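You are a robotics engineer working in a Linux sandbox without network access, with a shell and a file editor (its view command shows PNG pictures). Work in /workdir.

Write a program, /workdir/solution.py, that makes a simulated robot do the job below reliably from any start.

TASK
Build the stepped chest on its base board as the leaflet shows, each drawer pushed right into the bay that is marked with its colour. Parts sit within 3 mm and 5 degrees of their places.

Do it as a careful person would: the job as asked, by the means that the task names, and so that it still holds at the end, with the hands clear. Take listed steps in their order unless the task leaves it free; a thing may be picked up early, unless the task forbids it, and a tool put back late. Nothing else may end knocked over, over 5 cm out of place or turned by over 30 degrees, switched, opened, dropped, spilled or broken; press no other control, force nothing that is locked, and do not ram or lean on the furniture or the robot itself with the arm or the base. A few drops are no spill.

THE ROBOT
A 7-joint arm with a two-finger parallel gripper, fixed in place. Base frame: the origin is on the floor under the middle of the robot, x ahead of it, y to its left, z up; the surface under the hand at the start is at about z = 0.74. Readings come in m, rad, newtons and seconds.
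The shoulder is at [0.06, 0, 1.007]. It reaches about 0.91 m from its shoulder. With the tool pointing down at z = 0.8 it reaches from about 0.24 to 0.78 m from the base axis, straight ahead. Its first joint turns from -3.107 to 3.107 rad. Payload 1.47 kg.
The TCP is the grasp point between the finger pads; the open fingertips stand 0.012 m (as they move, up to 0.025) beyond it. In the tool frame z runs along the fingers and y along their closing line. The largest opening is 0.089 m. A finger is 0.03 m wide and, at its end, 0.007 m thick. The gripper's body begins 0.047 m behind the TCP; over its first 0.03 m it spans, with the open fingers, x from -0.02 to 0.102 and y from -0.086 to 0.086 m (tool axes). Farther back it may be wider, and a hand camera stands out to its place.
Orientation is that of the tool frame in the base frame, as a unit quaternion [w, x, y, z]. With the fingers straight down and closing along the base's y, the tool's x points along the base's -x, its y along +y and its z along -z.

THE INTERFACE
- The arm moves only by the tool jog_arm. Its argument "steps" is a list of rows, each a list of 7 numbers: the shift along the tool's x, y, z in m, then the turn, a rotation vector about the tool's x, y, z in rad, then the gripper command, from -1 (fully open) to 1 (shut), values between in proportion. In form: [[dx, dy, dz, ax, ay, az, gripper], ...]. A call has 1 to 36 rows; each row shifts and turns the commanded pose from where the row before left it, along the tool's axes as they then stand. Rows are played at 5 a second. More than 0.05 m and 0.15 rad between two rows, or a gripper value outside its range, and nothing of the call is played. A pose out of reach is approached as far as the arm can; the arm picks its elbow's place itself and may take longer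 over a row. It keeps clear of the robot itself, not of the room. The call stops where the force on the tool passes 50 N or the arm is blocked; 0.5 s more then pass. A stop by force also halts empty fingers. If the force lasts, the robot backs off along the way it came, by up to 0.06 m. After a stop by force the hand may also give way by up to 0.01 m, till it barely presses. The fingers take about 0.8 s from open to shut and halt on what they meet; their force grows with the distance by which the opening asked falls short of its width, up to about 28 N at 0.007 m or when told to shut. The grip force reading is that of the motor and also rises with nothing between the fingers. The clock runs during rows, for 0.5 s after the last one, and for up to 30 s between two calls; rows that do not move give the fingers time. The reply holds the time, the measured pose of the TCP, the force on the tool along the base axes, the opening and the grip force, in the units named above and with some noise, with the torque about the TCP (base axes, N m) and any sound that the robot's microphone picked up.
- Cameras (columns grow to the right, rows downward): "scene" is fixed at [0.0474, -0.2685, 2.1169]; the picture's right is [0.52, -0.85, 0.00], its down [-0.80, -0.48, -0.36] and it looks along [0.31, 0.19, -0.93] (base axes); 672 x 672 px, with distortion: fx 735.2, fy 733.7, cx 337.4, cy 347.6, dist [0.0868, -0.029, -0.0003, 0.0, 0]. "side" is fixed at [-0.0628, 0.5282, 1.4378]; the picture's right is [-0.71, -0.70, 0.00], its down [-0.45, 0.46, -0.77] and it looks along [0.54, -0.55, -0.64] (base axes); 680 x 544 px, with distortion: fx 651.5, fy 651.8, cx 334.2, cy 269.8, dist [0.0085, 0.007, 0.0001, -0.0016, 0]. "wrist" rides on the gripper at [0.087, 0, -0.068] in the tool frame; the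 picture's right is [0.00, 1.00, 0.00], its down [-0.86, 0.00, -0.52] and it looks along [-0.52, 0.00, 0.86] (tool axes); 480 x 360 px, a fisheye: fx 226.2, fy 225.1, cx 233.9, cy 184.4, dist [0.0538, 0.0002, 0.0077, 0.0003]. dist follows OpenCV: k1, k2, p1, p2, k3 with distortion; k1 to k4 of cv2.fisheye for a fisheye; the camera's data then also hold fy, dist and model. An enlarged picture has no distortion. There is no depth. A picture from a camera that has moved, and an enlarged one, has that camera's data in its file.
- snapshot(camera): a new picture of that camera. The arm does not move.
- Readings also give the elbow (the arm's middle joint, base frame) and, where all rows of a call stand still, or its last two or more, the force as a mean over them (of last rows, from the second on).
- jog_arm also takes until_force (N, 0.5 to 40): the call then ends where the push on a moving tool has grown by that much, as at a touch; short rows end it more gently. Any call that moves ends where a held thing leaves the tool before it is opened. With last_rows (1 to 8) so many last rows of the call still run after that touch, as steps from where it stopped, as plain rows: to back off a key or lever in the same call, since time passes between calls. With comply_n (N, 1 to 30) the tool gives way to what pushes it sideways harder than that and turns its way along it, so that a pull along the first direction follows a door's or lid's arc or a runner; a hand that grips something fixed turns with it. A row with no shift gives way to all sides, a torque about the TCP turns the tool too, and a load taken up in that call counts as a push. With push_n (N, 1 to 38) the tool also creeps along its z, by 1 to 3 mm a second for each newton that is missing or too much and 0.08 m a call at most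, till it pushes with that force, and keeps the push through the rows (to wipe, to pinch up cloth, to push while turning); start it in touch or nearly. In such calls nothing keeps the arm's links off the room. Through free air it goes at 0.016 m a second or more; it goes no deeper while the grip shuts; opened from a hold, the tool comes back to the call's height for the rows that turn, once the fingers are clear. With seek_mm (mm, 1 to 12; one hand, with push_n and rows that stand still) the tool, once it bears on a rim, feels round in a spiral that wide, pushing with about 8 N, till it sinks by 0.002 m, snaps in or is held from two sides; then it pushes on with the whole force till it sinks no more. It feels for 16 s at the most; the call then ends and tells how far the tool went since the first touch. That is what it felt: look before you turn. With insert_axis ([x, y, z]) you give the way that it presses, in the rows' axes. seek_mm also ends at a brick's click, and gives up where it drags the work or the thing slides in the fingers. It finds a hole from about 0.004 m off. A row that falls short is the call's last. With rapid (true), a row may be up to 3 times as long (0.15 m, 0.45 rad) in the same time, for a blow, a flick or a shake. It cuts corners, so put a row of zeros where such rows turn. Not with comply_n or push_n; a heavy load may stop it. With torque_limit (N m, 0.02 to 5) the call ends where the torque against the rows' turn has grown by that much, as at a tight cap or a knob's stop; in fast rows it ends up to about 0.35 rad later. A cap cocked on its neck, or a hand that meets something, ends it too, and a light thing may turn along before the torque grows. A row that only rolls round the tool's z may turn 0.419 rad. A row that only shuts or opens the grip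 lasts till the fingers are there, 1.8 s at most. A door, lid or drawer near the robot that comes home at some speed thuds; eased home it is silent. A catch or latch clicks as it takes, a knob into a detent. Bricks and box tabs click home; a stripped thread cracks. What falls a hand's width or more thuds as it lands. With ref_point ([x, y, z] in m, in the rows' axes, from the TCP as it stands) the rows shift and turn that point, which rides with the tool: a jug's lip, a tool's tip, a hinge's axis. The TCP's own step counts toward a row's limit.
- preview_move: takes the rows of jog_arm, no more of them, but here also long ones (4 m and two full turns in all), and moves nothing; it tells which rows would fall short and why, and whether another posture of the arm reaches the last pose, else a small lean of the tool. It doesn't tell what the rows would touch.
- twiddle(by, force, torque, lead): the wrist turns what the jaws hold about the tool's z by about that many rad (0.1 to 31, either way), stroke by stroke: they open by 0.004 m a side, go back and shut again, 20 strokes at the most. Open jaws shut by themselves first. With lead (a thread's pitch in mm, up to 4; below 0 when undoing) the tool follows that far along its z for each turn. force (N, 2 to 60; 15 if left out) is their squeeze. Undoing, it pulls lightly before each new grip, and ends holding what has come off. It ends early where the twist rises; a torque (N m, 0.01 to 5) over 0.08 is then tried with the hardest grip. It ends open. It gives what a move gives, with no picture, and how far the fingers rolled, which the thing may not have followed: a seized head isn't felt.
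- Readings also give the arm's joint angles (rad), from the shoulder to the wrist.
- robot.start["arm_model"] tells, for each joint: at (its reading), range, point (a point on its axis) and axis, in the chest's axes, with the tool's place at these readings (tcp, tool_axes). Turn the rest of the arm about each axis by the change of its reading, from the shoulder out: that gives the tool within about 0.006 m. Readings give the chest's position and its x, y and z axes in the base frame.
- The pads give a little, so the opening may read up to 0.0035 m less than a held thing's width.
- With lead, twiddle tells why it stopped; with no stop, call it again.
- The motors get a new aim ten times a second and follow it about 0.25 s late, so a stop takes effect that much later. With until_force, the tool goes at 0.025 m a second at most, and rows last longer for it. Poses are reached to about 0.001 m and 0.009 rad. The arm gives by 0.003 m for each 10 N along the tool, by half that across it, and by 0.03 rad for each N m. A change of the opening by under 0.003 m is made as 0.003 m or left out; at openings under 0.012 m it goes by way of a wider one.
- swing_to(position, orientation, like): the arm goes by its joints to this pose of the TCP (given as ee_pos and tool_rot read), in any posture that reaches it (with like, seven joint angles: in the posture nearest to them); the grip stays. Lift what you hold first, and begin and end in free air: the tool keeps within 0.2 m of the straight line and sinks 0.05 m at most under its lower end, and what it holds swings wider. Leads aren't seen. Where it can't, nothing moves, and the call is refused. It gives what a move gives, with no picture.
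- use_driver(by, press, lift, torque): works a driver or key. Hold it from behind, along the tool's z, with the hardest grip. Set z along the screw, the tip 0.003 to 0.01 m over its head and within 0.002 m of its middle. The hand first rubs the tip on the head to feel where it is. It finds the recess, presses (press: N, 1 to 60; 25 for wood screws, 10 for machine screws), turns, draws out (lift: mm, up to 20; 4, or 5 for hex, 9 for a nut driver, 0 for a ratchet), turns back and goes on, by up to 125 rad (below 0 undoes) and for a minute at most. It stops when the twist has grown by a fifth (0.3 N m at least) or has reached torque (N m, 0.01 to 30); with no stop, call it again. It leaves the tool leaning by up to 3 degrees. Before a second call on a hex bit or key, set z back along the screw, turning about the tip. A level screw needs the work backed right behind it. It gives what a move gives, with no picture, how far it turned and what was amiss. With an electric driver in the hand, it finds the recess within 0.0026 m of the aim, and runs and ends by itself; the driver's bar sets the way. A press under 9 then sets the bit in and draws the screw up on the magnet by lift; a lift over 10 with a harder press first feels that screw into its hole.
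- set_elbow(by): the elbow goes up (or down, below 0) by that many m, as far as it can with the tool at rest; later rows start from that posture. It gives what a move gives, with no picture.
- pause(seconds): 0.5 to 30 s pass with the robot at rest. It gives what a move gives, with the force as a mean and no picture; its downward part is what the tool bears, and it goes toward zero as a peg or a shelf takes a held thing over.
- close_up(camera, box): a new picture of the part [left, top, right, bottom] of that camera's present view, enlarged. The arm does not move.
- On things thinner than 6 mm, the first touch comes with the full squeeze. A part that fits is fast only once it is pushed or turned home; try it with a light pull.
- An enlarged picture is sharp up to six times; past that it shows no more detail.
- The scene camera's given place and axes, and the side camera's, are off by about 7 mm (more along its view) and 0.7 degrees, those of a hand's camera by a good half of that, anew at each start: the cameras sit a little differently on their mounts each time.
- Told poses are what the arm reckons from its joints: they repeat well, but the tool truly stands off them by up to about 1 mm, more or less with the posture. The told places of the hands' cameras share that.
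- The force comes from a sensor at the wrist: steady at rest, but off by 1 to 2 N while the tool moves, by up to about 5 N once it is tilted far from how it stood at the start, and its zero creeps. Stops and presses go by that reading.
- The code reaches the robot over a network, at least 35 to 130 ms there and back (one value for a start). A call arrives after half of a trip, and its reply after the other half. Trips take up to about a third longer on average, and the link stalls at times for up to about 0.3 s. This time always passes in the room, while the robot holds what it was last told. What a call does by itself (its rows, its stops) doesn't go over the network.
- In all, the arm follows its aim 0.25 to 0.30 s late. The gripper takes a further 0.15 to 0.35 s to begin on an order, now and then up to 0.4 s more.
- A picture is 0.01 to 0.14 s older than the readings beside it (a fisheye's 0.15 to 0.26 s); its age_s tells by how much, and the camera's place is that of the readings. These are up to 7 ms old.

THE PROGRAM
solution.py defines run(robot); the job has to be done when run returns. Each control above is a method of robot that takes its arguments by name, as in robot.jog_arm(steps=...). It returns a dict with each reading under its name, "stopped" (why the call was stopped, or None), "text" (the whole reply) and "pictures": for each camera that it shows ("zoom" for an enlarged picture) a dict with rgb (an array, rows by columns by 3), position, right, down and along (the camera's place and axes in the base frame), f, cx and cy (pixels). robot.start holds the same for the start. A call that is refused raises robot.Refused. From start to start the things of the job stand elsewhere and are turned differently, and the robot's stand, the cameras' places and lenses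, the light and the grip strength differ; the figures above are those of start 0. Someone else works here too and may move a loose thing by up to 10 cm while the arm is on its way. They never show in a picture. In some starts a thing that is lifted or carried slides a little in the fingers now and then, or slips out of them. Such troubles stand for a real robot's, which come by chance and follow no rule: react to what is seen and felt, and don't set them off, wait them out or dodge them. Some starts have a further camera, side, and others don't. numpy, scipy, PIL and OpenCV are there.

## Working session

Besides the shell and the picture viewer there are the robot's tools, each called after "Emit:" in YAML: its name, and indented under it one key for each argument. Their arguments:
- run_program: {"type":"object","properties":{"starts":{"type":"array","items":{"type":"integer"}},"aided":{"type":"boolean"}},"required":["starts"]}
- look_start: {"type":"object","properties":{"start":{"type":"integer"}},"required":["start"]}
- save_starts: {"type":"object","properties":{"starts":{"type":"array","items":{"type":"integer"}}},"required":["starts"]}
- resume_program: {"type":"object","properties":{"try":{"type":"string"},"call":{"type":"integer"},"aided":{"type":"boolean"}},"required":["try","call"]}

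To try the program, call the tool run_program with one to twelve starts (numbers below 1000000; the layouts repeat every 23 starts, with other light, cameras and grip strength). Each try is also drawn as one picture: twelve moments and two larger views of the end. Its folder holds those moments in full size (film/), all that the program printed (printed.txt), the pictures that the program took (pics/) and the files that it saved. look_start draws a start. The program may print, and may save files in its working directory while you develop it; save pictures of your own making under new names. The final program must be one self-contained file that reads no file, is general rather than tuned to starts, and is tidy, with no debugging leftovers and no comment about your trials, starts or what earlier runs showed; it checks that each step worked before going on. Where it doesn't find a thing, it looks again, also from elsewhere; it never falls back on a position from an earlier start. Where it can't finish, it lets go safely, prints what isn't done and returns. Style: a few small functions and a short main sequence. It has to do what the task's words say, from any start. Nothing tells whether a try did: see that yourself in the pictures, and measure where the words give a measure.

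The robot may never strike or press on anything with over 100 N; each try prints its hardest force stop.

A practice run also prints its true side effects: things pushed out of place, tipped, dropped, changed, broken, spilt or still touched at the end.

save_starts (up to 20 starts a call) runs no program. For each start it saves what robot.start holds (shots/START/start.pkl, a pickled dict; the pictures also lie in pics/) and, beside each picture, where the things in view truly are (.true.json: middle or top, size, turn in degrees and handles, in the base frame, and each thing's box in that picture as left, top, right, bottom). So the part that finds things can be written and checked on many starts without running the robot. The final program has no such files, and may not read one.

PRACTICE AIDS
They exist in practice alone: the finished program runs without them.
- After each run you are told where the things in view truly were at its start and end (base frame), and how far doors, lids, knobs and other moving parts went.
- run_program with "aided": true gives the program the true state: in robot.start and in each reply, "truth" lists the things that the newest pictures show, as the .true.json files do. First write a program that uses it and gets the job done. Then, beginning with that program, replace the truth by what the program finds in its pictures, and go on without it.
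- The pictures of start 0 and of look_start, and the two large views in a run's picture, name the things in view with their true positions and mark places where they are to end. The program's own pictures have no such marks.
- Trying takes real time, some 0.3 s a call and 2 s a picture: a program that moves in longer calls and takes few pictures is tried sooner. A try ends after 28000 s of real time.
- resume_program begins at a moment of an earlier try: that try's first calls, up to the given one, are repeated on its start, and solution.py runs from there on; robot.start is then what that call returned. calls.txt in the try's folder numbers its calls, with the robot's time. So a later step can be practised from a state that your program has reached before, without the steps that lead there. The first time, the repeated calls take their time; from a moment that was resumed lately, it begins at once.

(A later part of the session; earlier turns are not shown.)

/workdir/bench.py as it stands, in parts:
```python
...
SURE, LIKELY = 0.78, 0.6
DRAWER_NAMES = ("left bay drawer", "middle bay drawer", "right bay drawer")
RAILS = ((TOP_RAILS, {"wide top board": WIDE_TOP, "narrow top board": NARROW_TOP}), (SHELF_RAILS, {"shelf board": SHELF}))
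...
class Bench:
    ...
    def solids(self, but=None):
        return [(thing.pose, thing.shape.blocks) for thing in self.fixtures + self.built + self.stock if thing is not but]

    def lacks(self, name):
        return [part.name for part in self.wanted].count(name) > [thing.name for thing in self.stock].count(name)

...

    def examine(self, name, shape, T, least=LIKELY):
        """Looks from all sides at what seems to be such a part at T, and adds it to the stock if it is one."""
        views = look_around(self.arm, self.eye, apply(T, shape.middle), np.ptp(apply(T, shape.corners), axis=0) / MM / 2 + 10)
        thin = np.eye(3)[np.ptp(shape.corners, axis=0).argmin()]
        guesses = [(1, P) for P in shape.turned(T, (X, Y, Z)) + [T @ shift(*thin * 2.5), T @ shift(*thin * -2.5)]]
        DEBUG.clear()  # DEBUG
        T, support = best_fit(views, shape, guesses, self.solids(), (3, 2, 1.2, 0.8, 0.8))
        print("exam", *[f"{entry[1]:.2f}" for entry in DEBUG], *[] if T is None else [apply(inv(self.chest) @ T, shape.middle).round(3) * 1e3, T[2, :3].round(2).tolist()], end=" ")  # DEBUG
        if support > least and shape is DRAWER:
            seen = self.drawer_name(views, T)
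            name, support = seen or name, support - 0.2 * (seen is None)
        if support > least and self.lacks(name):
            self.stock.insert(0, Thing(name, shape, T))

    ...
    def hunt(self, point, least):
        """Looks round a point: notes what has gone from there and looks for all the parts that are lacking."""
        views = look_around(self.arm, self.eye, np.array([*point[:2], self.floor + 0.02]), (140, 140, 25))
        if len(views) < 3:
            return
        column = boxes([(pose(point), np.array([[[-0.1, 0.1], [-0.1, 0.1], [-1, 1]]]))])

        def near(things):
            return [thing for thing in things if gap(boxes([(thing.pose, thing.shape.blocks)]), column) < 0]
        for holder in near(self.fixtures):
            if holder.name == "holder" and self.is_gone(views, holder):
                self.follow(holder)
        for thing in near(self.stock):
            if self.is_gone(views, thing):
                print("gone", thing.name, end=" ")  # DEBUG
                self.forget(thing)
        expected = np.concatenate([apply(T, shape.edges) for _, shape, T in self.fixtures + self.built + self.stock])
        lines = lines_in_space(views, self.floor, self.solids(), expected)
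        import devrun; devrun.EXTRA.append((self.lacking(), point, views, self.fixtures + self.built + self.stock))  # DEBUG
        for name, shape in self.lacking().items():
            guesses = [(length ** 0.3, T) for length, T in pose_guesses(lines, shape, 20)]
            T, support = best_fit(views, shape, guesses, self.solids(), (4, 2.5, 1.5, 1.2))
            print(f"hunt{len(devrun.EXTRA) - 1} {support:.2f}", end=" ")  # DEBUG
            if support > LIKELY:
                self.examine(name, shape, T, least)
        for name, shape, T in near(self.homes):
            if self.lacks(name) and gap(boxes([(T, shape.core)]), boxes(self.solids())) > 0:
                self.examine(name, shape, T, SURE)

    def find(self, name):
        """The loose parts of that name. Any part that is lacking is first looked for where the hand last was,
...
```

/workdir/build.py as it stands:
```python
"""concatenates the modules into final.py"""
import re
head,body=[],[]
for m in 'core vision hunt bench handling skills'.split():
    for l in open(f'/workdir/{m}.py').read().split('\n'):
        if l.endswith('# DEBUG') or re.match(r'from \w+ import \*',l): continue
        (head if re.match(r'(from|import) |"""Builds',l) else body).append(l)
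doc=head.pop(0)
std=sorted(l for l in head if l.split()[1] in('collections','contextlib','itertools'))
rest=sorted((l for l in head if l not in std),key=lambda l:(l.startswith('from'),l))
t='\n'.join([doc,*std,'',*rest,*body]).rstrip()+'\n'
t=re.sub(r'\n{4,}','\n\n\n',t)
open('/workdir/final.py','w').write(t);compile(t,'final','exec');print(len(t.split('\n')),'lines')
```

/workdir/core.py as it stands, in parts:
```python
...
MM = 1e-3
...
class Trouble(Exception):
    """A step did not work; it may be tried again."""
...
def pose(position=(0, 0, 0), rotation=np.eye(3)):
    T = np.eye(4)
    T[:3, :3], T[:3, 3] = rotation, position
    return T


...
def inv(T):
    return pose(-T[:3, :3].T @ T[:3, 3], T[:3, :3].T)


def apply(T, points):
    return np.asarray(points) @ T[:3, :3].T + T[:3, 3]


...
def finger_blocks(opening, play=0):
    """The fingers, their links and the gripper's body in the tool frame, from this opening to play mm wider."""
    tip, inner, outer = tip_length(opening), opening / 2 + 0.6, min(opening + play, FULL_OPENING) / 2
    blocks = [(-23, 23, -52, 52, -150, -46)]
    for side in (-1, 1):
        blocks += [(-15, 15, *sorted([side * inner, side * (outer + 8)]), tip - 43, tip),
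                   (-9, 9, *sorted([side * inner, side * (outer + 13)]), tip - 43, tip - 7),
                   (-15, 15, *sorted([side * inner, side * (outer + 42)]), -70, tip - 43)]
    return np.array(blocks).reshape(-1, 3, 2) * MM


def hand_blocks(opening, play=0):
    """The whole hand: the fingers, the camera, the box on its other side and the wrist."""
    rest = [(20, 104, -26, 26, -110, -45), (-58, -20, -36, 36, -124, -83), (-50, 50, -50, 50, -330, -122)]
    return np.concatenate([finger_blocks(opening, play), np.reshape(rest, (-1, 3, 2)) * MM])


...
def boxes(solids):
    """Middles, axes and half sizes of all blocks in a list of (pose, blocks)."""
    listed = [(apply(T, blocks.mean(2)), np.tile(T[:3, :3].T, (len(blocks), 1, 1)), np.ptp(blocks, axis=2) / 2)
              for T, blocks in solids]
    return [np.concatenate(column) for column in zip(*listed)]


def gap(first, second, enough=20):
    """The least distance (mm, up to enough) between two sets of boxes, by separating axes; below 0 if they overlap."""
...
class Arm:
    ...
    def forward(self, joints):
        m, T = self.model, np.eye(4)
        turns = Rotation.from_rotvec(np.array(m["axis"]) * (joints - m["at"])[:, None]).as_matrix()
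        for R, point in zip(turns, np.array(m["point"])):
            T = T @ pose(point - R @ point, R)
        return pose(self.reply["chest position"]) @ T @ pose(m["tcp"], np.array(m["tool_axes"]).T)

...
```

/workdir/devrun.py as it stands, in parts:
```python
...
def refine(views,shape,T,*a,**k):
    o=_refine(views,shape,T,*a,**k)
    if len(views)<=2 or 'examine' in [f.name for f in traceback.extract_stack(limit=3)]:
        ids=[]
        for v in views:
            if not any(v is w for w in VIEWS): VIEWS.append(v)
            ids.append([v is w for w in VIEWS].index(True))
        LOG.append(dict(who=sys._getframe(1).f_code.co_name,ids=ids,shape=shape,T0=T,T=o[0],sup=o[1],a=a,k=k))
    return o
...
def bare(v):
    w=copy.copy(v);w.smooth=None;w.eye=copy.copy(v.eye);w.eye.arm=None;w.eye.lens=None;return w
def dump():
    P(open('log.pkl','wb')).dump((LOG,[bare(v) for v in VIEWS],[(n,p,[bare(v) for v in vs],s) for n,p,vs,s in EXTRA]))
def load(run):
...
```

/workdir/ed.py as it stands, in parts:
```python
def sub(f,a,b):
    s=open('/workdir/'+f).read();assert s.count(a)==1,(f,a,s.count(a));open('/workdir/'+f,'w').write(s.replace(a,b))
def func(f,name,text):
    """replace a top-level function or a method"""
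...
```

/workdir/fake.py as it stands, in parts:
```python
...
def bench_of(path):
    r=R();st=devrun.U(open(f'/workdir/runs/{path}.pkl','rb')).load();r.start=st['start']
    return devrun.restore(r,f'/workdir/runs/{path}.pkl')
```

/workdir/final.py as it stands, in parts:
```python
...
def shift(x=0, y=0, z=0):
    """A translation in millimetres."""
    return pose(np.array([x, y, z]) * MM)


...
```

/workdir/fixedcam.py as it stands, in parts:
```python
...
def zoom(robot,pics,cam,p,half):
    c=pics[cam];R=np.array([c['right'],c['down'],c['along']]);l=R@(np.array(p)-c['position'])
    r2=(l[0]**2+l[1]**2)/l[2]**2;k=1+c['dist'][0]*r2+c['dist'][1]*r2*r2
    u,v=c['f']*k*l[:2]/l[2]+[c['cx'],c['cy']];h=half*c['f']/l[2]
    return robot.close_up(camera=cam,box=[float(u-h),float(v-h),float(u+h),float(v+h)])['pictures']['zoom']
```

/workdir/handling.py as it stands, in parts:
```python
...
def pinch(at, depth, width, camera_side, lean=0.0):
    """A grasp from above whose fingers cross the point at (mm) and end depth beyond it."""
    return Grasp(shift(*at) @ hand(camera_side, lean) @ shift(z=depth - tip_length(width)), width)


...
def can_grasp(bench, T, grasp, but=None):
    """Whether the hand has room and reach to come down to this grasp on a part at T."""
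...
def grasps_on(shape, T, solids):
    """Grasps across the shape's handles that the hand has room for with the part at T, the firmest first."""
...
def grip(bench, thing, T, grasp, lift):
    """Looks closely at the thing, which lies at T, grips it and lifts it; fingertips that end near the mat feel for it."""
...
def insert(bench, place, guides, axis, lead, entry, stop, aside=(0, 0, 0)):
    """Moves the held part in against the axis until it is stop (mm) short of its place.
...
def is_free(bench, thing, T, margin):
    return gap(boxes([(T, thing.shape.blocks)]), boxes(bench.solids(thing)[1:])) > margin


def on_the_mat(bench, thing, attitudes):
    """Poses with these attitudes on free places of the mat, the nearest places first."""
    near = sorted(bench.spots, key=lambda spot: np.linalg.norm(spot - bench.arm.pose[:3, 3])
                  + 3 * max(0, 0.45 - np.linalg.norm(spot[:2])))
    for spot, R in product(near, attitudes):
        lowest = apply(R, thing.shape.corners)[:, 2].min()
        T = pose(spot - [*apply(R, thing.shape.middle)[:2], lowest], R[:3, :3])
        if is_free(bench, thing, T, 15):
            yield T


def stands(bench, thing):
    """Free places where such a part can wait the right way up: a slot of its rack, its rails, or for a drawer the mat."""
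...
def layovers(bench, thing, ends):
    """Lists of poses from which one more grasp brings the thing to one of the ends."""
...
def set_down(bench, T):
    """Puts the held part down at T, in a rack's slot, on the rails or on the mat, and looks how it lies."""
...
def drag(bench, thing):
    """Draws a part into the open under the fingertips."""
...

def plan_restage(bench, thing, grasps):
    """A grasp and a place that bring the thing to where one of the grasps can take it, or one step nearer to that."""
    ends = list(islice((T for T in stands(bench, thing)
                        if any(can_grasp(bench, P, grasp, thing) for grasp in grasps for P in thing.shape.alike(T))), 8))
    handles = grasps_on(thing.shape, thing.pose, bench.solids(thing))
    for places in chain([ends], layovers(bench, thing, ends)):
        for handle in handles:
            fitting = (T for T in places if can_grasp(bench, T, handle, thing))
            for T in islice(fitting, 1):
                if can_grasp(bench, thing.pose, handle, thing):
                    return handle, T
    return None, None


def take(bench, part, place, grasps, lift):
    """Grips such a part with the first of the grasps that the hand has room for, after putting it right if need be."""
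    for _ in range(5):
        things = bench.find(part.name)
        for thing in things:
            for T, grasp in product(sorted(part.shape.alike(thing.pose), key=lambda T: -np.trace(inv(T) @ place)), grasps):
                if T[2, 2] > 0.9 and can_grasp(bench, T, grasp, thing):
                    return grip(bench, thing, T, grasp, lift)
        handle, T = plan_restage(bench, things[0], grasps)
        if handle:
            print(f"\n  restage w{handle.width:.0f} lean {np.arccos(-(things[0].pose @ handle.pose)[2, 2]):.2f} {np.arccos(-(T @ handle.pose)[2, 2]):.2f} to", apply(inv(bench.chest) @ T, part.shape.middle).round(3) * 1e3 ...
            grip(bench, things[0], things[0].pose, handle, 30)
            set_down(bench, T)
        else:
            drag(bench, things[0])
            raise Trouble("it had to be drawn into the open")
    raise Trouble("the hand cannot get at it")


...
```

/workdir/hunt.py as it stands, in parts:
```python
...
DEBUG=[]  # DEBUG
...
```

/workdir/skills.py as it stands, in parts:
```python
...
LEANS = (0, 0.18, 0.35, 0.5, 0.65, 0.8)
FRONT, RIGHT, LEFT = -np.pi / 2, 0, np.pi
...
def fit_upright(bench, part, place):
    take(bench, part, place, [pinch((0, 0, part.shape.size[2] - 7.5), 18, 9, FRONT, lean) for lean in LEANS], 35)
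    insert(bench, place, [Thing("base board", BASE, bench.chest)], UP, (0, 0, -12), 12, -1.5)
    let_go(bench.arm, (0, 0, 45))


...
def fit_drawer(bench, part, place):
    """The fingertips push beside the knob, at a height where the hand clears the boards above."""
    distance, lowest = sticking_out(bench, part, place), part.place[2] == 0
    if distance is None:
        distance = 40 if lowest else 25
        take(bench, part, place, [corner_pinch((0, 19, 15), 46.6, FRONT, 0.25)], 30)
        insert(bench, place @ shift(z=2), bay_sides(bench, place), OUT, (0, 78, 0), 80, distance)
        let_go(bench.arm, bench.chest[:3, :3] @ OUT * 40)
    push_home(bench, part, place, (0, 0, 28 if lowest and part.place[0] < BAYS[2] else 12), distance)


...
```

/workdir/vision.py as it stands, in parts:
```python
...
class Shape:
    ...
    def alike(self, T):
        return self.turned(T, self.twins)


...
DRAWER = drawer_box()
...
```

```bash
cd /workdir; grep -n "medium up" runs/037_start56/dbg.txt | fold -w 220; grep -n "medium upright: it slipped" runs/037_start47/dbg.txt | fold -w 220
```

```text
5:medium up 0.78 c26h80 held 0.72 held 0.68 SLID 0.78 [-0.7 -1.   2.  21.8  6.7 14.8] again held 0.66 SLID 0.75 [-0.6 -0.8  1.6 17.9  5.1 13.9] SLID 0.86 [-0.5 -0.8  1.6 18.   2.7 14.5] held 0.75 SLID 0.85 [ 0.2 -0.1 -0.
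3 -6.4 -3.   1.9] left 20.5 [-0. -0.  0.] held 0.81 SLID 0.85 [-0.2 -0.4  0.7  5.9 -1.9  6. ] held 0.74 SLID 0.81 [-0.4 -0.5  1.2 14.7  2.2  4.5] again held 0.84 held 0.63 SLID 0.82 [-0.4 -0.4  1.2 16.1  1.8  5. ] again 
held 0.84 left 20.8 [-0. -0. -0.] held 0.85 held 0.77 left 21.7 [-0. -0.  1.] held 0.84 held 0.77 left 16.4 [ 0. -1.  0.] held 0.80 held 0.81 left 21.1 [ 0. -0.  1.] held 0.82 held 0.71 SLID 0.83 [-0.4 -0.4  1.  12.3  2.
7  3.4] again held 0.84 held 0.72 SLID 0.82 [-0.3 -0.4  0.8  6.6  2.8  2.3] again held 0.84 left 21.0 [ 0. -0.  1.] held 0.84 held 0.76 SLID 0.83 [-0.3 -0.4  0.9 10.9  2.1  3.9] again held 0.86 held 0.76 SLID 0.84 [  0.3
   0.8  -1.6 -19.7  -2.   -3.2] again held 0.84 left 21.3 [ 0. -0.  1.] held 0.84 held 0.71 SLID 0.80 [  0.2   0.3  -1.  -12.8  -2.2  -2.2] again held 0.84 held 0.78 left 16.5 [ 0. -1.  1.] held 0.81 held 0.71 SLID 0.78 
[  0.2   0.6  -0.9 -11.3  -2.   -2.2] again held 0.79 held 0.72 SLID 0.82 [-0.4 -0.2  1.2 15.5  2.4  4.4] again held 0.81 left 16.4 [ 1. -0.  1.] held 0.81 held 0.75 SLID 0.83 [-0.3 -0.5  1.2 14.5  2.4  3.9] again held 0
.81 held 0.70 SLID 0.82 [-0.2 -0.4  0.6  5.6  0.5  3.1] left 21.1 [-0. -0.  1.] held 0.77 SLID 0.84 [-0.1 -0.1  0.2  3.4  1.1  1.3] held 0.70 SLID 0.83 [-0.2 -0.4  0.7  6.6  0.7  2.6] left 21.1 [ 0. -1.  1.] held 0.80 he
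ld 0.63 SLID 0.80 [-0.4 -0.3  0.9 10.2  3.4  4.9] again held 0.83 held 0.78 left 17.0 [ 0. -1.  1.] 
6:!! medium upright: it did not go in @257 w8.7 [ 30.  -0. 109.] c24h80 held 0.74 SLID 0.84 [  0.1   0.6  -1.2 -16.9  -2.    1. ] held 0.75 SLID 0.84 [-0.2 -0.   0.  -0.8  1.8  2.8] left 18.3 [ 0. -1.  0.] held 0.79 held
 0.82 left 8.6 exam 0.59 0.53 0.38 0.45 0.48 0.71 [-287.  225.   44.] [0.01, -0.01, 1.0] medium up 0.73 c24h40 held 0.78 held 0.87 left 9.3 [ 0. -1.  1.] held 0.88 held 0.89 left 9.7 [ 0. -1.  0.] held 0.87 held 0.89 lef
t 10.0 [ 0. -2.  0.] held 0.82 held 0.87 left 8.9 [ 0. -1.  1.] held 0.85 held 0.85 left 11.6 [ 0. -1.  0.] held 0.82 held 0.82 left 13.9 [ 0. -0.  0.] held 0.85 held 0.87 left 9.5 [ 1. -1.  2.] held 0.78 SLID 0.88 [ 0.1
  0.8 -0.1 11.5 -2.3 -0.8] held 0.89 left 13.4 [ 0. -0. -0.] held 0.88 held 0.84 left 2.1 ok 0.89 0.9  cp3@432 v119
6:!! medium upright: it slipped out of the fingers @106 w0.0 [ 29.  -2. 116.] hunt0 0.73 exam 0.69 0.68 0.19 0.38 0.69 0.67 [30.  0. 38.] [0.0, -0.0, 1.0] hunt1 0.73 exam 0.67 0.62 0.29 0.36 0.68 0.54 [30.  0. 38.] [-0.0
, -0.0, 1.0] hunt2 0.71 exam 0.71 0.67 0.19 0.35 0.71 0.71 [30.  0. 38.] [-0.0, -0.0, 1.0] hunt3 0.62 exam 0.54 0.32 0.34 0.37 0.47 0.54 [29. -2. 36.] [-0.02, 1.0, 0.02] hunt4 0.70 exam 0.67 0.47 0.31 0.44 0.42 0.66 [26.
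  1. 43.] [0.0, -0.0, -1.0] hunt5 0.45 hunt6 0.33 hunt7 0.00 exam 0.16 0.24 0.19 0.18 0.14 0.16 [-310.  163.   40.] [-0.02, -0.01, -1.0] hunt8 0.23 hunt9 0.24 hunt10 0.49 exam 0.16 0.22 0.19 0.20 0.16 0.14 [-310.  165.  
 38.] [-0.04, 0.02, -1.0] hunt11 0.00 hunt12 0.27 hunt13 0.23 exam 0.16 0.20 0.19 0.19 0.15 0.15 [-310.  164.   39.] [-0.04, 0.0, -1.0] hunt14 0.36 hunt15 0.00 hunt16 0.34 exam 0.16 0.20 0.16 0.21 0.18 0.17 [-311.  162. 
  39.] [0.03, 0.04, 1.0] hunt17 0.74 exam 0.62 0.60 0.24 0.35 0.63 0.55 [30.  0. 38.] [0.0, -0.0, 1.0]  cp3@529 v73
```

```bash
cd /workdir; awk '$1>=91 && $1<=135' runs/037_start56/trace.txt | cut -c1-170; ls runs/037_start56/pics | sed -n 40,80p | tr '\n' ' '; cat mont.py
```

```text
91 jog_arm take/grip/travel p[ 515.2   98.6 1070.9] q-0.07 -0.05 0.28 1.79 0.01 1.39 -2.93 w21.1 F[ 0.1 -0.1 -0.1]  
92 swing_to grip/travel/swing p[ 535.8  277.3 1070.2] q0.18 0.28 0.42 1.41 -0.12 1.48 -2.19 w21.1 F[ 0.  -0.2 -0.4]  
93 jog_arm grip/travel/dropping p[721.5 386.9 920.7] q0.58 0.89 0.16 1.04 -0.86 0.99 -1.72 w21.1 F[-0.3 -0.2 -1.8]  
94 jog_arm grip/travel/dropping p[755.5 405.9 894.8] q0.65 1.12 0.08 0.76 -0.92 0.99 -1.71 w21.1 F[-0.1 -0.4 -0.2]  
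96 jog_arm take/grip/dropping p[754.3 406.  875. ] q0.65 1.13 0.07 0.78 -0.93 0.96 -1.67 w21.1 F[-0.3 -0.6 -0.2]  
97 jog_arm fit_upright/take/grip p[754.  404.5 843. ] q0.65 1.16 0.06 0.81 -0.95 0.91 -1.63 w21.1 F[ 0.  -0.3 -0.1]  
98 jog_arm take/grip/set_opening p[754.  404.5 843.2] q0.65 1.16 0.06 0.81 -0.95 0.91 -1.63 w9.3 F[ 0.2 -0.4  0.4]  
99 jog_arm take/grip/dropping p[754.  404.5 878.4] q0.64 1.11 0.07 0.81 -0.93 0.95 -1.68 w8.7 F[-0.2 -0.3 -0.8]  
101 jog_arm insert/carry/dropping p[511.4  39.4 868.7] q0.67 -0.04 -0.64 2.48 -2.72 0.11 -0.41 w8.7 F[ 0.1 -0.7 -0.5]  
104 jog_arm insert/line_up/dropping p[510.2  40.5 866.3] q0.68 -0.04 -0.64 2.48 -2.73 0.12 -0.40 w8.7 F[-0.1 -0.4 -0.5]  
105 jog_arm insert/line_up/settle p[510.2  41.2 862.1] q0.69 -0.03 -0.64 2.48 -2.76 0.13 -0.35 w8.7 F[ 0.3 -0.4  0.7] stopped in row 3: the force on the tool changed by a
107 jog_arm insert/line_up/dropping p[510.1  40.2 869.7] q0.67 -0.05 -0.63 2.48 -2.70 0.11 -0.44 w8.7 F[ 0.1 -0.4 -0.9]  
109 jog_arm insert/line_up/dropping p[512.5  39.5 864.2] q0.66 -0.02 -0.63 2.46 -2.67 0.10 -0.45 w8.7 F[-0.3  0.  -0.4]  
110 jog_arm insert/line_up/settle p[512.7  39.5 861.5] q0.67 -0.01 -0.63 2.46 -2.70 0.10 -0.41 w8.7 F[ 0.  -0.3 -0.4] stopped in row 3: the force on the tool changed by a
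112 jog_arm insert/press/glide p[512.4  40.  861.3] q0.67 -0.01 -0.63 2.46 -2.72 0.10 -0.38 w8.7 F[-0.1 -0.5  0.5] stopped in row 4: the force on the tool changed by as m
113 jog_arm fit_upright/insert/glide p[512.5  38.9 862.1] q0.67 -0.01 -0.63 2.46 -2.71 0.10 -0.40 w8.7 F[ 0.  -0.2 -0.7]  
114 jog_arm fit_upright/insert/dropping p[512.8  39.7 868.6] q0.65 -0.04 -0.62 2.47 -2.61 0.09 -0.52 w8.7 F[ 0.  -0.4 -0.7]  
117 jog_arm insert/line_up/dropping p[514.4  39.8 863.3] q0.65 -0.01 -0.62 2.46 -2.62 0.09 -0.50 w8.7 F[ 0.1 -0.3 -0.7]  
118 jog_arm insert/line_up/settle p[513.6  40.4 860.9] q0.66 -0.00 -0.62 2.45 -2.70 0.09 -0.39 w8.7 F[-0.5 -0.5  0.5] stopped in row 4: the force on the tool changed by a
120 jog_arm insert/line_up/dropping p[513.4  39.5 868.3] q0.64 -0.03 -0.62 2.46 -2.59 0.09 -0.53 w8.7 F[ 0.  -0.2 -0.6]  
122 jog_arm insert/line_up/dropping p[514.7  39.3 864.3] q0.65 -0.01 -0.62 2.46 -2.64 0.09 -0.47 w8.7 F[-0.1 -0.4 -0.6]  
123 jog_arm insert/line_up/settle p[514.2  40.  861.1] q0.65 -0.00 -0.61 2.45 -2.71 0.09 -0.39 w8.7 F[-0.4 -0.6  0.2] stopped in row 3: the force on the tool changed by a
125 jog_arm insert/line_up/dropping p[513.6  39.8 867.9] q0.63 -0.03 -0.61 2.46 -2.60 0.09 -0.52 w8.7 F[ 0.  -0.5 -0.5]  
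127 jog_arm insert/line_up/dropping p[513.9  39.6 863.8] q0.64 -0.02 -0.61 2.46 -2.64 0.10 -0.47 w8.7 F[-0.1 -0.4 -0.5]  
128 jog_arm insert/line_up/settle p[513.4  40.3 861.2] q0.65 -0.01 -0.61 2.45 -2.71 0.10 -0.38 w8.7 F[ 0.  -0.4 -0.1] stopped in row 3: the force on the tool changed by a
129 jog_arm insert/press/glide p[513.3  40.7 861. ] q0.65 -0.00 -0.60 2.45 -2.73 0.09 -0.36 w8.7 F[-0.1 -0.3 -0.3] stopped in row 4: the force on the tool changed by as m
130 jog_arm fit_upright/insert/glide p[513.7  39.9 862.2] q0.64 -0.01 -0.60 2.45 -2.70 0.10 -0.41 w8.7 F[-0.1 -0.5 -0.5]  
131 jog_arm fit_upright/insert/dropping p[514.2  39.5 867.6] q0.63 -0.03 -0.61 2.46 -2.58 0.10 -0.54 w8.7 F[ 0.2 -0.2 -0.8]  
134 jog_arm insert/line_up/dropping p[515.2  40.4 863.9] q0.64 -0.01 -0.60 2.46 -2.62 0.10 -0.49 w8.7 F[-0.1 -0.2 -0.4]  
135 jog_arm insert/line_up/settle p[514.8  40.7 861.8] q0.64 -0.00 -0.60 2.45 -2.67 0.10 -0.43 w8.7 F[ 0.1 -0.2  0.1] stopped in row 3: the force on the tool changed by a
052_zoom.png 057_zoom.json 057_zoom.png 063_zoom.json 063_zoom.png 072_zoom.json 072_zoom.png 073_zoom.json 073_zoom.png 078_zoom.json 078_zoom.png 084_zoom.json 084_zoom.png 089_zoom.json 089_zoom.png 098_zoom.json 098_zoom.png 099_zoom.json 099_zoom.png 1000_zoom.json 1000_zoom.png 1003_zoom.json 1003_zoom.png 1006_zoom.json 1006_zoom.png 1009_zoom.json 1009_zoom.png 1012_zoom.json 1012_zoom.png 1016_zoom.json 1016_zoom.png 1026_zoom.json 1026_zoom.png 1027_zoom.json 1027_zoom.png 1030_zoom.json 1030_zoom.png 1033_zoom.json 1033_zoom.png 1036_zoom.json 1036_zoom.png import sys,cv2,numpy as np
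out=sys.argv[1]; cols=int(sys.argv[2]); size=int(sys.argv[3]); fs=sys.argv[4:]
ims=[]
for f in fs:
    i=cv2.imread(f); s=size/max(i.shape[:2]); i=cv2.resize(i,None,fx=s,fy=s,interpolation=cv2.INTER_CUBIC if s>1 else cv2.INTER_AREA)
    ims.append(i)
H=max(i.shape[0] for i in ims);W=max(i.shape[1] for i in ims)
rows=(len(ims)+cols-1)//cols
o=np.zeros((rows*H,cols*W,3),np.uint8)
for k,i in enumerate(ims):
    o[k//cols*H:k//cols*H+i.shape[0],k%cols*W:k%cols*W+i.shape[1]]=i
cv2.imwrite(out,o)
```

```bash
cd /workdir; ls runs/037_start56/pics | grep -E '^1[0-2][0-9]_zoom.png' | tr '\n' ' '; python3 mont.py m0.png 3 520 $(ls runs/037_start56/pics/1[01][0-9]_zoom.png | head -6); cat fake.py | head -40
```

```text
106_zoom.png 112_zoom.png 118_zoom.png 127_zoom.png 128_zoom.png import pickle,devrun
from skills import *
class R:
    Refused=Exception;n=0
def bench_of(path):
    r=R();st=devrun.U(open(f'/workdir/runs/{path}.pkl','rb')).load();r.start=st['start']
    return devrun.restore(r,f'/workdir/runs/{path}.pkl')
```

View /workdir/m0.png

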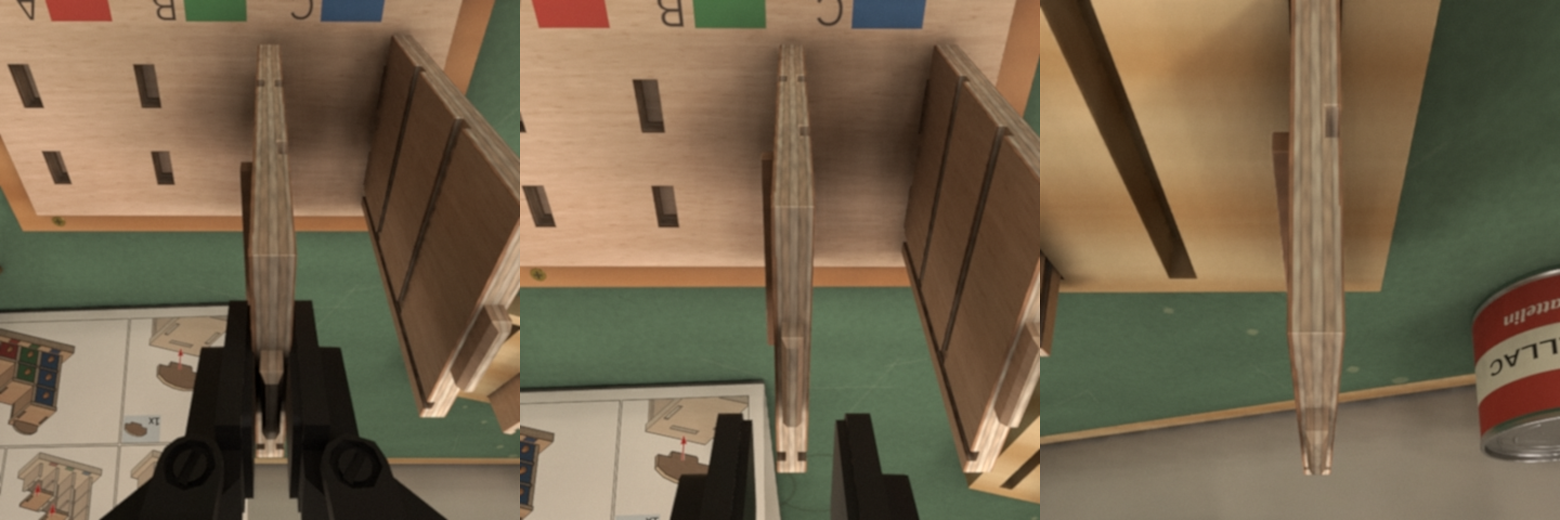

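```bash
cd /workdir; ls runs/037_start56/pics | grep -E '^1[2-5][0-9]_zoom.png' | tr '\n' ' '; python3 mont.py m0.png 3 520 $(ls runs/037_start56/pics/1[23][0-9]_zoom.png | head -3)
cat > t40.py <<'E'
import fake
from skills import *
np.set_printoptions(suppress=True,precision=2,linewidth=200)
b=fake.bench_of('037_start56/cp2')
T=b.arm.forward(np.array([0.67,-0.01,-0.63,2.46,-2.72,0.10,-0.38]))
T[:3,3]=[.5124,.040,.8613]
P=inv(b.chest)@T
print(P[:3,:3],P[:3,3]*1e3,'lean',np.arccos(-P[2,2]))
for th in b.built+b.fixtures[:3]:
    print(th.name,[round(gap(boxes([(T,bl[None])]),boxes([(th.pose,th.shape.blocks)])),1) for bl in hand_blocks(8.7)])
E
python3 t40.py
```

```text
127_zoom.png 128_zoom.png 131_zoom.png 133_zoom.png 137_zoom.png 141_zoom.png 142_zoom.png 146_zoom.png 148_zoom.png 152_zoom.png 154_zoom.png [[-0.01 -1.    0.01]
 [-0.71  0.01  0.7 ]
 [-0.7   0.   -0.71]] [ 29.06  -2.62 103.87] lean 0.7815844888358802
tall end upright [np.float64(20.0), np.float64(20.0), np.float64(20.0), np.float64(20.0), np.float64(20.0), np.float64(20.0), np.float64(20.0), np.float64(20.0), np.float64(20.0), np.float64(20.0)]
tall inner upright [np.float64(0.7), np.float64(20.0), np.float64(20.0), np.float64(20.0), np.float64(20.0), np.float64(20.0), np.float64(6.4), np.float64(20.0), np.float64(20.0), np.float64(20.0)]
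table [np.float64(20.0), np.float64(20.0), np.float64(20.0), np.float64(20.0), np.float64(20.0), np.float64(20.0), np.float64(20.0), np.float64(20.0), np.float64(20.0), np.float64(20.0)]
base board [np.float64(20.0), np.float64(20.0), np.float64(20.0), np.float64(20.0), np.float64(20.0), np.float64(20.0), np.float64(20.0), np.float64(20.0), np.float64(20.0), np.float64(20.0)]
underlay [np.float64(20.0), np.float64(20.0), np.float64(20.0), np.float64(20.0), np.float64(20.0), np.float64(20.0), np.float64(20.0), np.float64(20.0), np.float64(20.0), np.float64(20.0)]
```

View /workdir/m0.png

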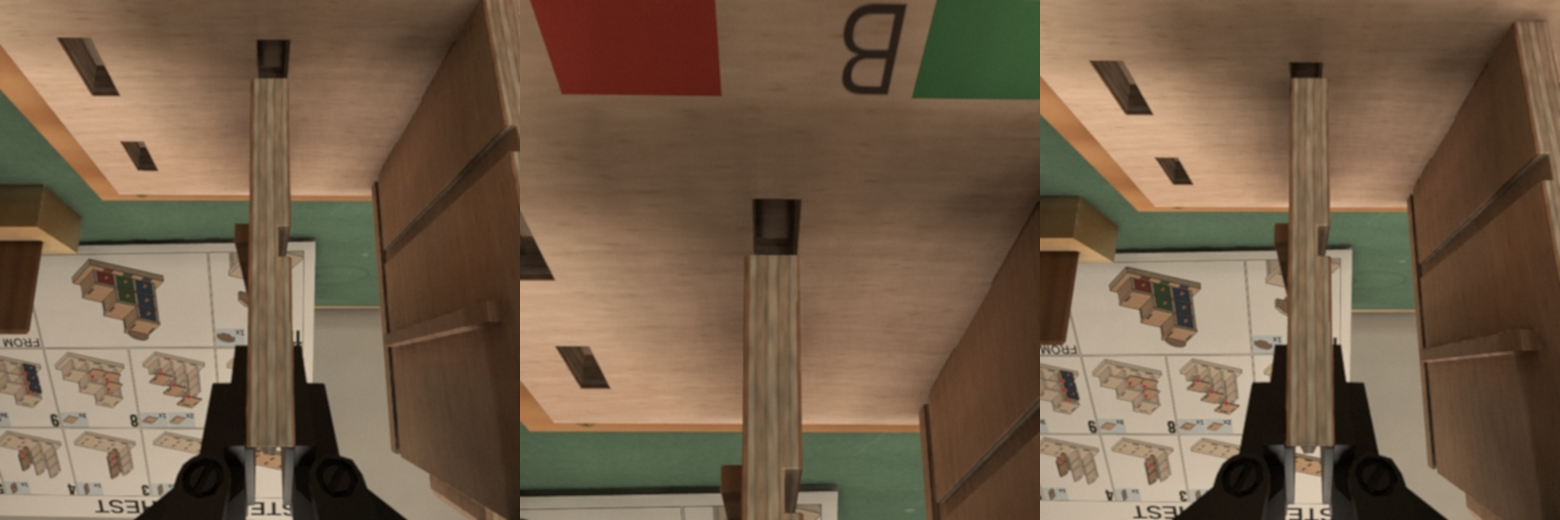

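```bash
cd /workdir; cat ed.py; cat > e1.py <<'E'
from ed import *
sub('core.py','(-23, 23, -52, 52, -150, -46)','(-23, 23, -56, 56, -150, -46)')
sub('skills.py','''    take(bench, part, place, [pinch((0, 0, part.shape.size[2] - 7.5), 18, 9, FRONT, lean) for lean in LEANS], 35)
''','''    """A leaning hand grips nearer the front, so that it clears the taller upright beside the place."""
    top = part.shape.size[Z] - 7.5
    take(bench, part, place, [pinch((0, -45 * lean, top), 18 - 6 * lean, 9, FRONT, lean) for lean in LEANS], 35)
''')
sub('bench.py','''        if support > least and shape is DRAWER:
''','''        if support > 0.5:
            T, support = self.laid_flat(views, shape, T, support)
        if support > least and shape is DRAWER:
''')
sub('bench.py','''    def examine(self, name''','''    def laid_flat(self, views, shape, T, support):
        """The pose squarely on the mat, if T is close to that and the pictures agree; else T. Each with its support."""
        axis = abs(T[2, :3]).argmax()
        tilt = Rotation.align_vectors([0, 0, np.sign(T[2, axis])], T[:3, axis])[0].as_matrix()
        flat = pose(apply(T, shape.middle), tilt @ T[:3, :3]) @ pose(-shape.middle)
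        flat[2, 3] += self.floor - apply(flat, shape.corners)[:, 2].min()
        if abs(apply(flat, shape.corners) - apply(T, shape.corners)).max() > 4.5 * MM:
            return T, support
        upright = np.arange(3) == axis
        spread = np.r_[np.where(upright, 0.1, 3), np.where(upright, 50, 0.5)]
        flat, flat_support = refine(views, shape, flat, spread, (2, 1.2, 0.8, 0.8), self.solids(), shape.middle)
        print(f"flat {flat_support:.2f}", end=" ")  # DEBUG
        return (flat, max(support, flat_support)) if flat_support > support - 0.2 else (T, support)

    def examine(self, name''')
sub('bench.py','''    def lacks(self, name):''','''    def in_the_way(self, shape, T):
        """Whether the shape at T reaches into the room that the chest and the work on it need."""
        return gap(boxes([(T, shape.blocks)]), boxes([(self.chest, WORK_ROOM)])) < 0

    def lacks(self, name):''')
sub('bench.py','''DRAWER_NAMES =''','''WORK_ROOM = np.array([[(-110, 110), (-155, 55), (-2, 200)]]) * MM
DRAWER_NAMES =''')
sub('handling.py','''        if is_free(bench, thing, T, 15):
''','''        if is_free(bench, thing, T, 15) and not bench.in_the_way(thing.shape, T):
''')
func('handling.py','plan_restage','''def plan_restage(bench, thing, grasps):
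    """A grasp and a place that bring the thing to a stand, or one step nearer to that.
    If grasps are given, it is a stand where one of them can take it."""
    ends = list(islice((T for T in stands(bench, thing) if not grasps
                        or any(can_grasp(bench, P, grasp, thing) for grasp in grasps for P in thing.shape.alike(T))), 8))
    handles = grasps_on(thing.shape, thing.pose, bench.solids(thing))
    for places in chain([ends], layovers(bench, thing, ends)):
        for handle in handles:
            fitting = (T for T in places if can_grasp(bench, T, handle, thing))
            for T in islice(fitting, 1):
                if can_grasp(bench, thing.pose, handle, thing):
                    return handle, T
    return None, None


def restage(bench, thing, grasps=()):
    handle, T = plan_restage(bench, thing, grasps)
    if not handle:
        drag(bench, thing)
        raise Trouble("it had to be drawn into the open")
    print(f"\\n  restage w{handle.width:.0f} lean {np.arccos(-(thing.pose @ handle.pose)[2, 2]):.2f} {np.arccos(-(T @ handle.pose)[2, 2]):.2f} to", apply(inv(bench.chest) @ T, thing.shape.middle).round(3) * 1e3, T[2, :3].round(), f"@{bench.arm.robot.n}", end=" ")  # DEBUG
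    grip(bench, thing, thing.pose, handle, 30)
    set_down(bench, T)
''')
func('handling.py','take','''def take(bench, part, place, grasps, lift):
    """Grips such a part with the first of the grasps that the hand has room for, after putting it right if need be.
    Parts that lie in the way of the work are dealt with first."""
    for _ in range(6):
        things = bench.find(part.name)
        things = [thing for thing in bench.stock if bench.in_the_way(thing.shape, thing.pose)][:1] or things
        if things[0].name != part.name:
            restage(bench, things[0])
            continue
        for thing in things:
            for T, grasp in product(sorted(part.shape.alike(thing.pose), key=lambda T: -np.trace(inv(T) @ place)), grasps):
                if T[2, 2] > 0.9 and can_grasp(bench, T, grasp, thing):
                    return grip(bench, thing, T, grasp, lift)
        restage(bench, things[0], grasps)
    raise Trouble("the hand cannot get at it")
''')
sub('devrun.py','''            if not any(v is w for w in VIEWS): VIEWS.append(v)
            ids.append([v is w for w in VIEWS].index(True))
''','''            if not hasattr(v,'nr'): v.nr=len(VIEWS);VIEWS.append(bare(v))
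            ids.append(v.nr)
''')
sub('devrun.py','''[bare(v) for v in VIEWS],[(n,p,[bare(v) for v in vs],s) for n,p,vs,s in EXTRA]''','VIEWS,EXTRA')
sub('bench.py','point, views, self.fixtures','point, [*map(devrun.bare, views)], self.fixtures')
E
python3 e1.py; python3 - <<'E'
import sys;sys.path.insert(0,'/workdir')
import fake,glob,cv2
from skills import *
print(cv2.imread(glob.glob('/workdir/runs/037_start56/pics/13*zoom.png')[0]).shape)
import re
for p in sorted(glob.glob('/workdir/runs/03[37]*/cp0.pkl')):
    n=p.split('runs/')[1][:-4];b=fake.bench_of(n)
    print(n,round(min(gap(boxes([(t.pose,t.shape.blocks)]),boxes([(b.chest,WORK_ROOM)]),200) for t in b.stock+[f for f in b.fixtures if f.name=='holder'])))
E
```

```text
def sub(f,a,b):
    s=open('/workdir/'+f).read();assert s.count(a)==1,(f,a,s.count(a));open('/workdir/'+f,'w').write(s.replace(a,b))
def func(f,name,text):
    """replace a top-level function or a method"""
    import re
    s=open('/workdir/'+f).read()
    m=re.search(r'^( *)def '+name+r'\(.*?(?=\n+^(?! {%s}| *$))'%'5',s,re.S|re.M) if False else None
    lines=s.split('\n');i=[k for k,l in enumerate(lines) if l.lstrip().startswith('def '+name+'(')];assert len(i)==1,(name,i);i=i[0]
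    ind=len(lines[i])-len(lines[i].lstrip());j=i+1
    while j<len(lines) and (not lines[j].strip() or len(lines[j])-len(lines[j].lstrip())>ind): j+=1
    while not lines[j-1].strip(): j-=1
    open('/workdir/'+f,'w').write('\n'.join(lines[:i]+text.strip('\n').split('\n')+lines[j:]))
(480, 480, 3)
033_start10/cp0 -21
033_start23/cp0 -12
033_start27/cp0 -4
033_start28/cp0 -12
033_start29/cp0 -5
033_start7/cp0 -12
037_start47/cp0 34
037_start49/cp0 25
037_start54/cp0 -12
037_start56/cp0 -21
```

```bash
cd /workdir; python3 - <<'E'
import sys;sys.path.insert(0,'/workdir')
import fake,glob,cv2
from skills import *
for p in sorted(glob.glob('/workdir/runs/03[37]*/cp0.pkl')):
    n=p.split('runs/')[1][:-4];b=fake.bench_of(n)
    print(n,round(b.chest[0,3],3))
    for t in b.stock+[f for f in b.fixtures if f.name=='holder']:
        g=gap(boxes([(t.pose,t.shape.blocks)]),boxes([(b.chest,WORK_ROOM)]),200)
        if g<8:
            c=apply(inv(b.chest)@t.pose,t.shape.corners)*1e3
            print('   ',t.name,round(g),c.min(0).round(),c.max(0).round())
E
```

```text
033_start10/cp0 0.514
    left bay drawer -21 [  25. -224.  -18.] [ 116. -122.   19.]
033_start23/cp0 0.515
    narrow top board -12 [-116. -221.    2.] [ -56. -125.   10.]
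    holder -4 [-320. -205.  -18.] [ -49. -151.    2.]
033_start27/cp0 0.565
    left bay drawer -4 [ 106. -203.  -18.] [ 175. -102.   19.]
033_start28/cp0 0.515
    left bay drawer 0 [ 107. -189.  -18.] [ 205. -131.   19.]
    narrow top board -12 [-158. -224.    2.] [ -85. -122.   10.]
    holder -4 [-356. -203.  -18.] [ -82. -111.    2.]
033_start29/cp0 0.566
    left bay drawer -5 [  95. -203.  -18.] [ 194. -105.   19.]
033_start7/cp0 0.564
    narrow top board -12 [-145. -210.    2.] [ -81. -112.   10.]
    holder -4 [-348. -202.  -18.] [ -75. -135.    2.]
037_start47/cp0 0.565
037_start49/cp0 0.565
037_start54/cp0 0.515
    narrow top board -12 [-165. -239.    2.] [ -89. -136.   10.]
037_start56/cp0 0.515
    left bay drawer -21 [  24. -224.  -18.] [ 116. -122.   19.]
```

```bash
cd /workdir; cat > e1.py <<'E'
from ed import *
func('bench.py','in_the_way','''    def in_the_way(self, shape, T):
        """Whether the shape at T lies on the base board, or before the bay into which the next part slides."""
        part = self.wanted[0]
        room = [(self.chest, CHEST_ROOM)] + [(self.chest @ shift(*part.place), DRAWER_ROOM)] * (part.shape is DRAWER)
        return gap(boxes([(T, shape.blocks)]), boxes(room)) < 0
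''')
sub('bench.py','''WORK_ROOM = np.array([[(-110, 110), (-155, 55), (-2, 200)]]) * MM
''','''CHEST_ROOM = np.array([[(-105, 105), (-66, 54), (-2, 200)]]) * MM
DRAWER_ROOM = np.array([[(-38, 38), (-112, 0), (0, 100)]]) * MM
''')
sub('skills.py','place @ shift(z=2), bay_sides','place @ shift(z=3), bay_sides')
E
python3 e1.py; python3 build.py; cp final.py solution.py; awk '{ if (length($0)>130) c++ } END {print c}' final.py
```

```text
1710 lines
8
```

Emit:
run_program:
  starts: [56,31]

```text
start 56: the program ran to its end; ended at 1308 s after 770 calls; force stops 0; side effects: none; picture: runs/038_start56/film.png
truly, at the start (base frame, m): tall end upright middle [0.741, 0.358, 0.819], turned -110.0 degrees; tall inner upright middle [0.707, 0.262, 0.819], turned -110.0 degrees; medium upright middle [0.758, 0.404, 0.797], turned -110.0 degrees; short upright middle [0.725, 0.311, 0.775], turned -110.0 degrees; tall back panel middle [0.61, -0.2, 0.807], turned -90.0 degrees; medium back panel middle [0.61, -0.13, 0.787], turned -90.0 degrees; short back panel middle [0.61, -0.27, 0.775], turned -90.0 degrees; wide top board middle [0.378, 0.487, 0.764], turned -90.0 degrees; narrow top board middle [0.379, 0.384, 0.764], turned -90.0 degrees; narrow top board middle [0.379, 0.291, 0.764], turned -90.0 degrees; crest strip middle [0.61, -0.34, 0.77], turned -90.0 degrees; blue chest drawer middle [0.497, -0.213, 0.758], turned -99.0 degrees; shelf board middle [0.499, 0.487, 0.763], turned -90.0 degrees; blue chest drawer middle [0.342, -0.001, 0.758], turned 54.0 degrees; shelf board middle [0.499, 0.402, 0.763], turned -90.0 degrees; blue chest drawer middle [0.395, -0.346, 0.758], turned 79.0 degrees
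truly, at the end (base frame, m): tall end upright middle [0.516, 0.155, 0.819], turned -90.0 degrees; tall inner upright middle [0.516, 0.096, 0.819], turned -90.0 degrees; medium upright middle [0.516, 0.039, 0.797], turned -90.0 degrees; short upright middle [0.515, -0.016, 0.775], turned -90.0 degrees; tall back panel middle [0.553, 0.127, 0.821], turned -90.0 degrees; medium back panel middle [0.553, 0.07, 0.799], turned -90.0 degrees; short back panel middle [0.552, 0.013, 0.777], turned -90.0 degrees; wide top board middle [0.516, 0.127, 0.888], turned -90.0 degrees; narrow top board middle [0.516, 0.064, 0.844], turned -90.0 degrees; narrow top board middle [0.516, 0.007, 0.8], turned -91.0 degrees; crest strip middle [0.543, 0.127, 0.9], turned -90.0 degrees; blue chest drawer middle [0.505, 0.127, 0.864], turned -90.0 degrees; shelf board middle [0.511, 0.127, 0.843], turned -90.0 degrees; blue chest drawer middle [0.505, 0.127, 0.776], turned -90.0 degrees; shelf board middle [0.511, 0.127, 0.799], turned -90.0 degrees; blue chest drawer middle [0.505, 0.127, 0.82], turned -90.0 degrees

start 31: the program ran to its end; ended at 846 s after 568 calls; force stops 0; side effects: none; picture: runs/038_start31/film.png
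truly, at the start (base frame, m): tall end upright middle [0.692, 0.076, 0.819], turned -54.0 degrees; tall inner upright middle [0.751, -0.007, 0.819], turned -54.0 degrees; medium upright middle [0.664, 0.115, 0.797], turned -54.0 degrees; short upright middle [0.721, 0.035, 0.775], turned -54.0 degrees; tall back panel middle [0.658, -0.327, 0.807], turned -100.0 degrees; medium back panel middle [0.67, -0.258, 0.787], turned -100.0 degrees; short back panel middle [0.646, -0.396, 0.775], turned -100.0 degrees; wide top board middle [0.367, 0.189, 0.764], turned -102.0 degrees; narrow top board middle [0.346, 0.088, 0.764], turned -102.0 degrees; narrow top board middle [0.328, -0.003, 0.764], turned -102.0 degrees; crest strip middle [0.634, -0.465, 0.77], turned -100.0 degrees; blue chest drawer middle [0.523, -0.404, 0.758], turned -93.0 degrees; shelf board middle [0.509, 0.233, 0.763], turned -103.0 degrees; blue chest drawer middle [0.361, -0.304, 0.758], turned -80.0 degrees; shelf board middle [0.489, 0.15, 0.763], turned -103.0 degrees; blue chest drawer middle [0.371, -0.556, 0.758], turned 61.0 degrees
truly, at the end (base frame, m): tall end upright middle [0.692, 0.076, 0.819], turned -54.0 degrees; tall inner upright middle [0.751, -0.007, 0.819], turned -54.0 degrees; medium upright middle [0.664, 0.115, 0.797], turned -54.0 degrees; short upright middle [0.721, 0.035, 0.775], turned -54.0 degrees; tall back panel middle [0.658, -0.327, 0.807], turned -100.0 degrees; medium back panel middle [0.67, -0.258, 0.787], turned -100.0 degrees; short back panel middle [0.646, -0.396, 0.775], turned -100.0 degrees; wide top board middle [0.367, 0.189, 0.764], turned -102.0 degrees; narrow top board middle [0.346, 0.088, 0.764], turned -102.0 degrees; narrow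 top board middle [0.328, -0.003, 0.764], turned -102.0 degrees; crest strip middle [0.634, -0.465, 0.77], turned -100.0 degrees; blue chest drawer middle [0.523, -0.404, 0.758], turned -93.0 degrees; shelf board middle [0.509, 0.233, 0.763], turned -103.0 degrees; blue chest drawer middle [0.361, -0.304, 0.758], turned -80.0 degrees; shelf board middle [0.489, 0.15, 0.763], turned -103.0 degrees; blue chest drawer middle [0.371, -0.556, 0.758], turned 61.0 degrees
Stopped at the tall end upright: the wide top board could not be found. Not fitted: tall end upright, tall inner upright, medium upright, short upright, tall back panel, medium back panel, short back panel, narrow top board, narrow top board, wide top board, shelf board, shelf board, shelf board, left bay drawer, left bay drawer, left bay drawer, middle bay drawer, middle bay drawer, right bay drawer, crest strip
```

```bash
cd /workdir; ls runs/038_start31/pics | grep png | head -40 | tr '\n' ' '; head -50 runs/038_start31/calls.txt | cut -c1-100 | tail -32
```

```text
000_scene.png 000_side.png 000_wrist.png 005_zoom.png 008_zoom.png 010_zoom.png 013_zoom.png 015_zoom.png 018_zoom.png 020_zoom.png 023_zoom.png 028_zoom.png 029_zoom.png 033_zoom.png 034_zoom.png 037_zoom.png 038_zoom.png 042_zoom.png 047_zoom.png 052_zoom.png 057_zoom.png 062_zoom.png 063_zoom.png 067_zoom.png 068_zoom.png 071_zoom.png 072_zoom.png 076_zoom.png 077_zoom.png 080_zoom.png 081_zoom.png 085_zoom.png 086_zoom.png 090_zoom.png 093_zoom.png 097_zoom.png 100_zoom.png 104_zoom.png 108_zoom.png 111_zoom.png 19 39.6 s jog_arm
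20 42.6 s swing_to
21 43.8 s jog_arm
22 43.9 s close_up
23 43.9 s close_up
24 46.0 s swing_to
25 47.2 s jog_arm
26 47.2 s close_up
27 47.3 s close_up
28 48.9 s swing_to
29 50.1 s jog_arm
30 50.2 s close_up
31 50.3 s close_up
32 60.9 s swing_to
33 63.0 s jog_arm
34 63.1 s close_up
35 65.2 s jog_arm
36 67.4 s swing_to
37 69.6 s jog_arm
38 69.7 s close_up
39 74.0 s jog_arm
40 76.6 s swing_to
41 78.8 s jog_arm
42 78.8 s close_up
43 80.9 s jog_arm
44 83.2 s swing_to
45 85.4 s jog_arm
46 85.4 s close_up
47 87.8 s jog_arm
48 89.0 s swing_to
49 90.2 s jog_arm
50 90.3 s close_up
```

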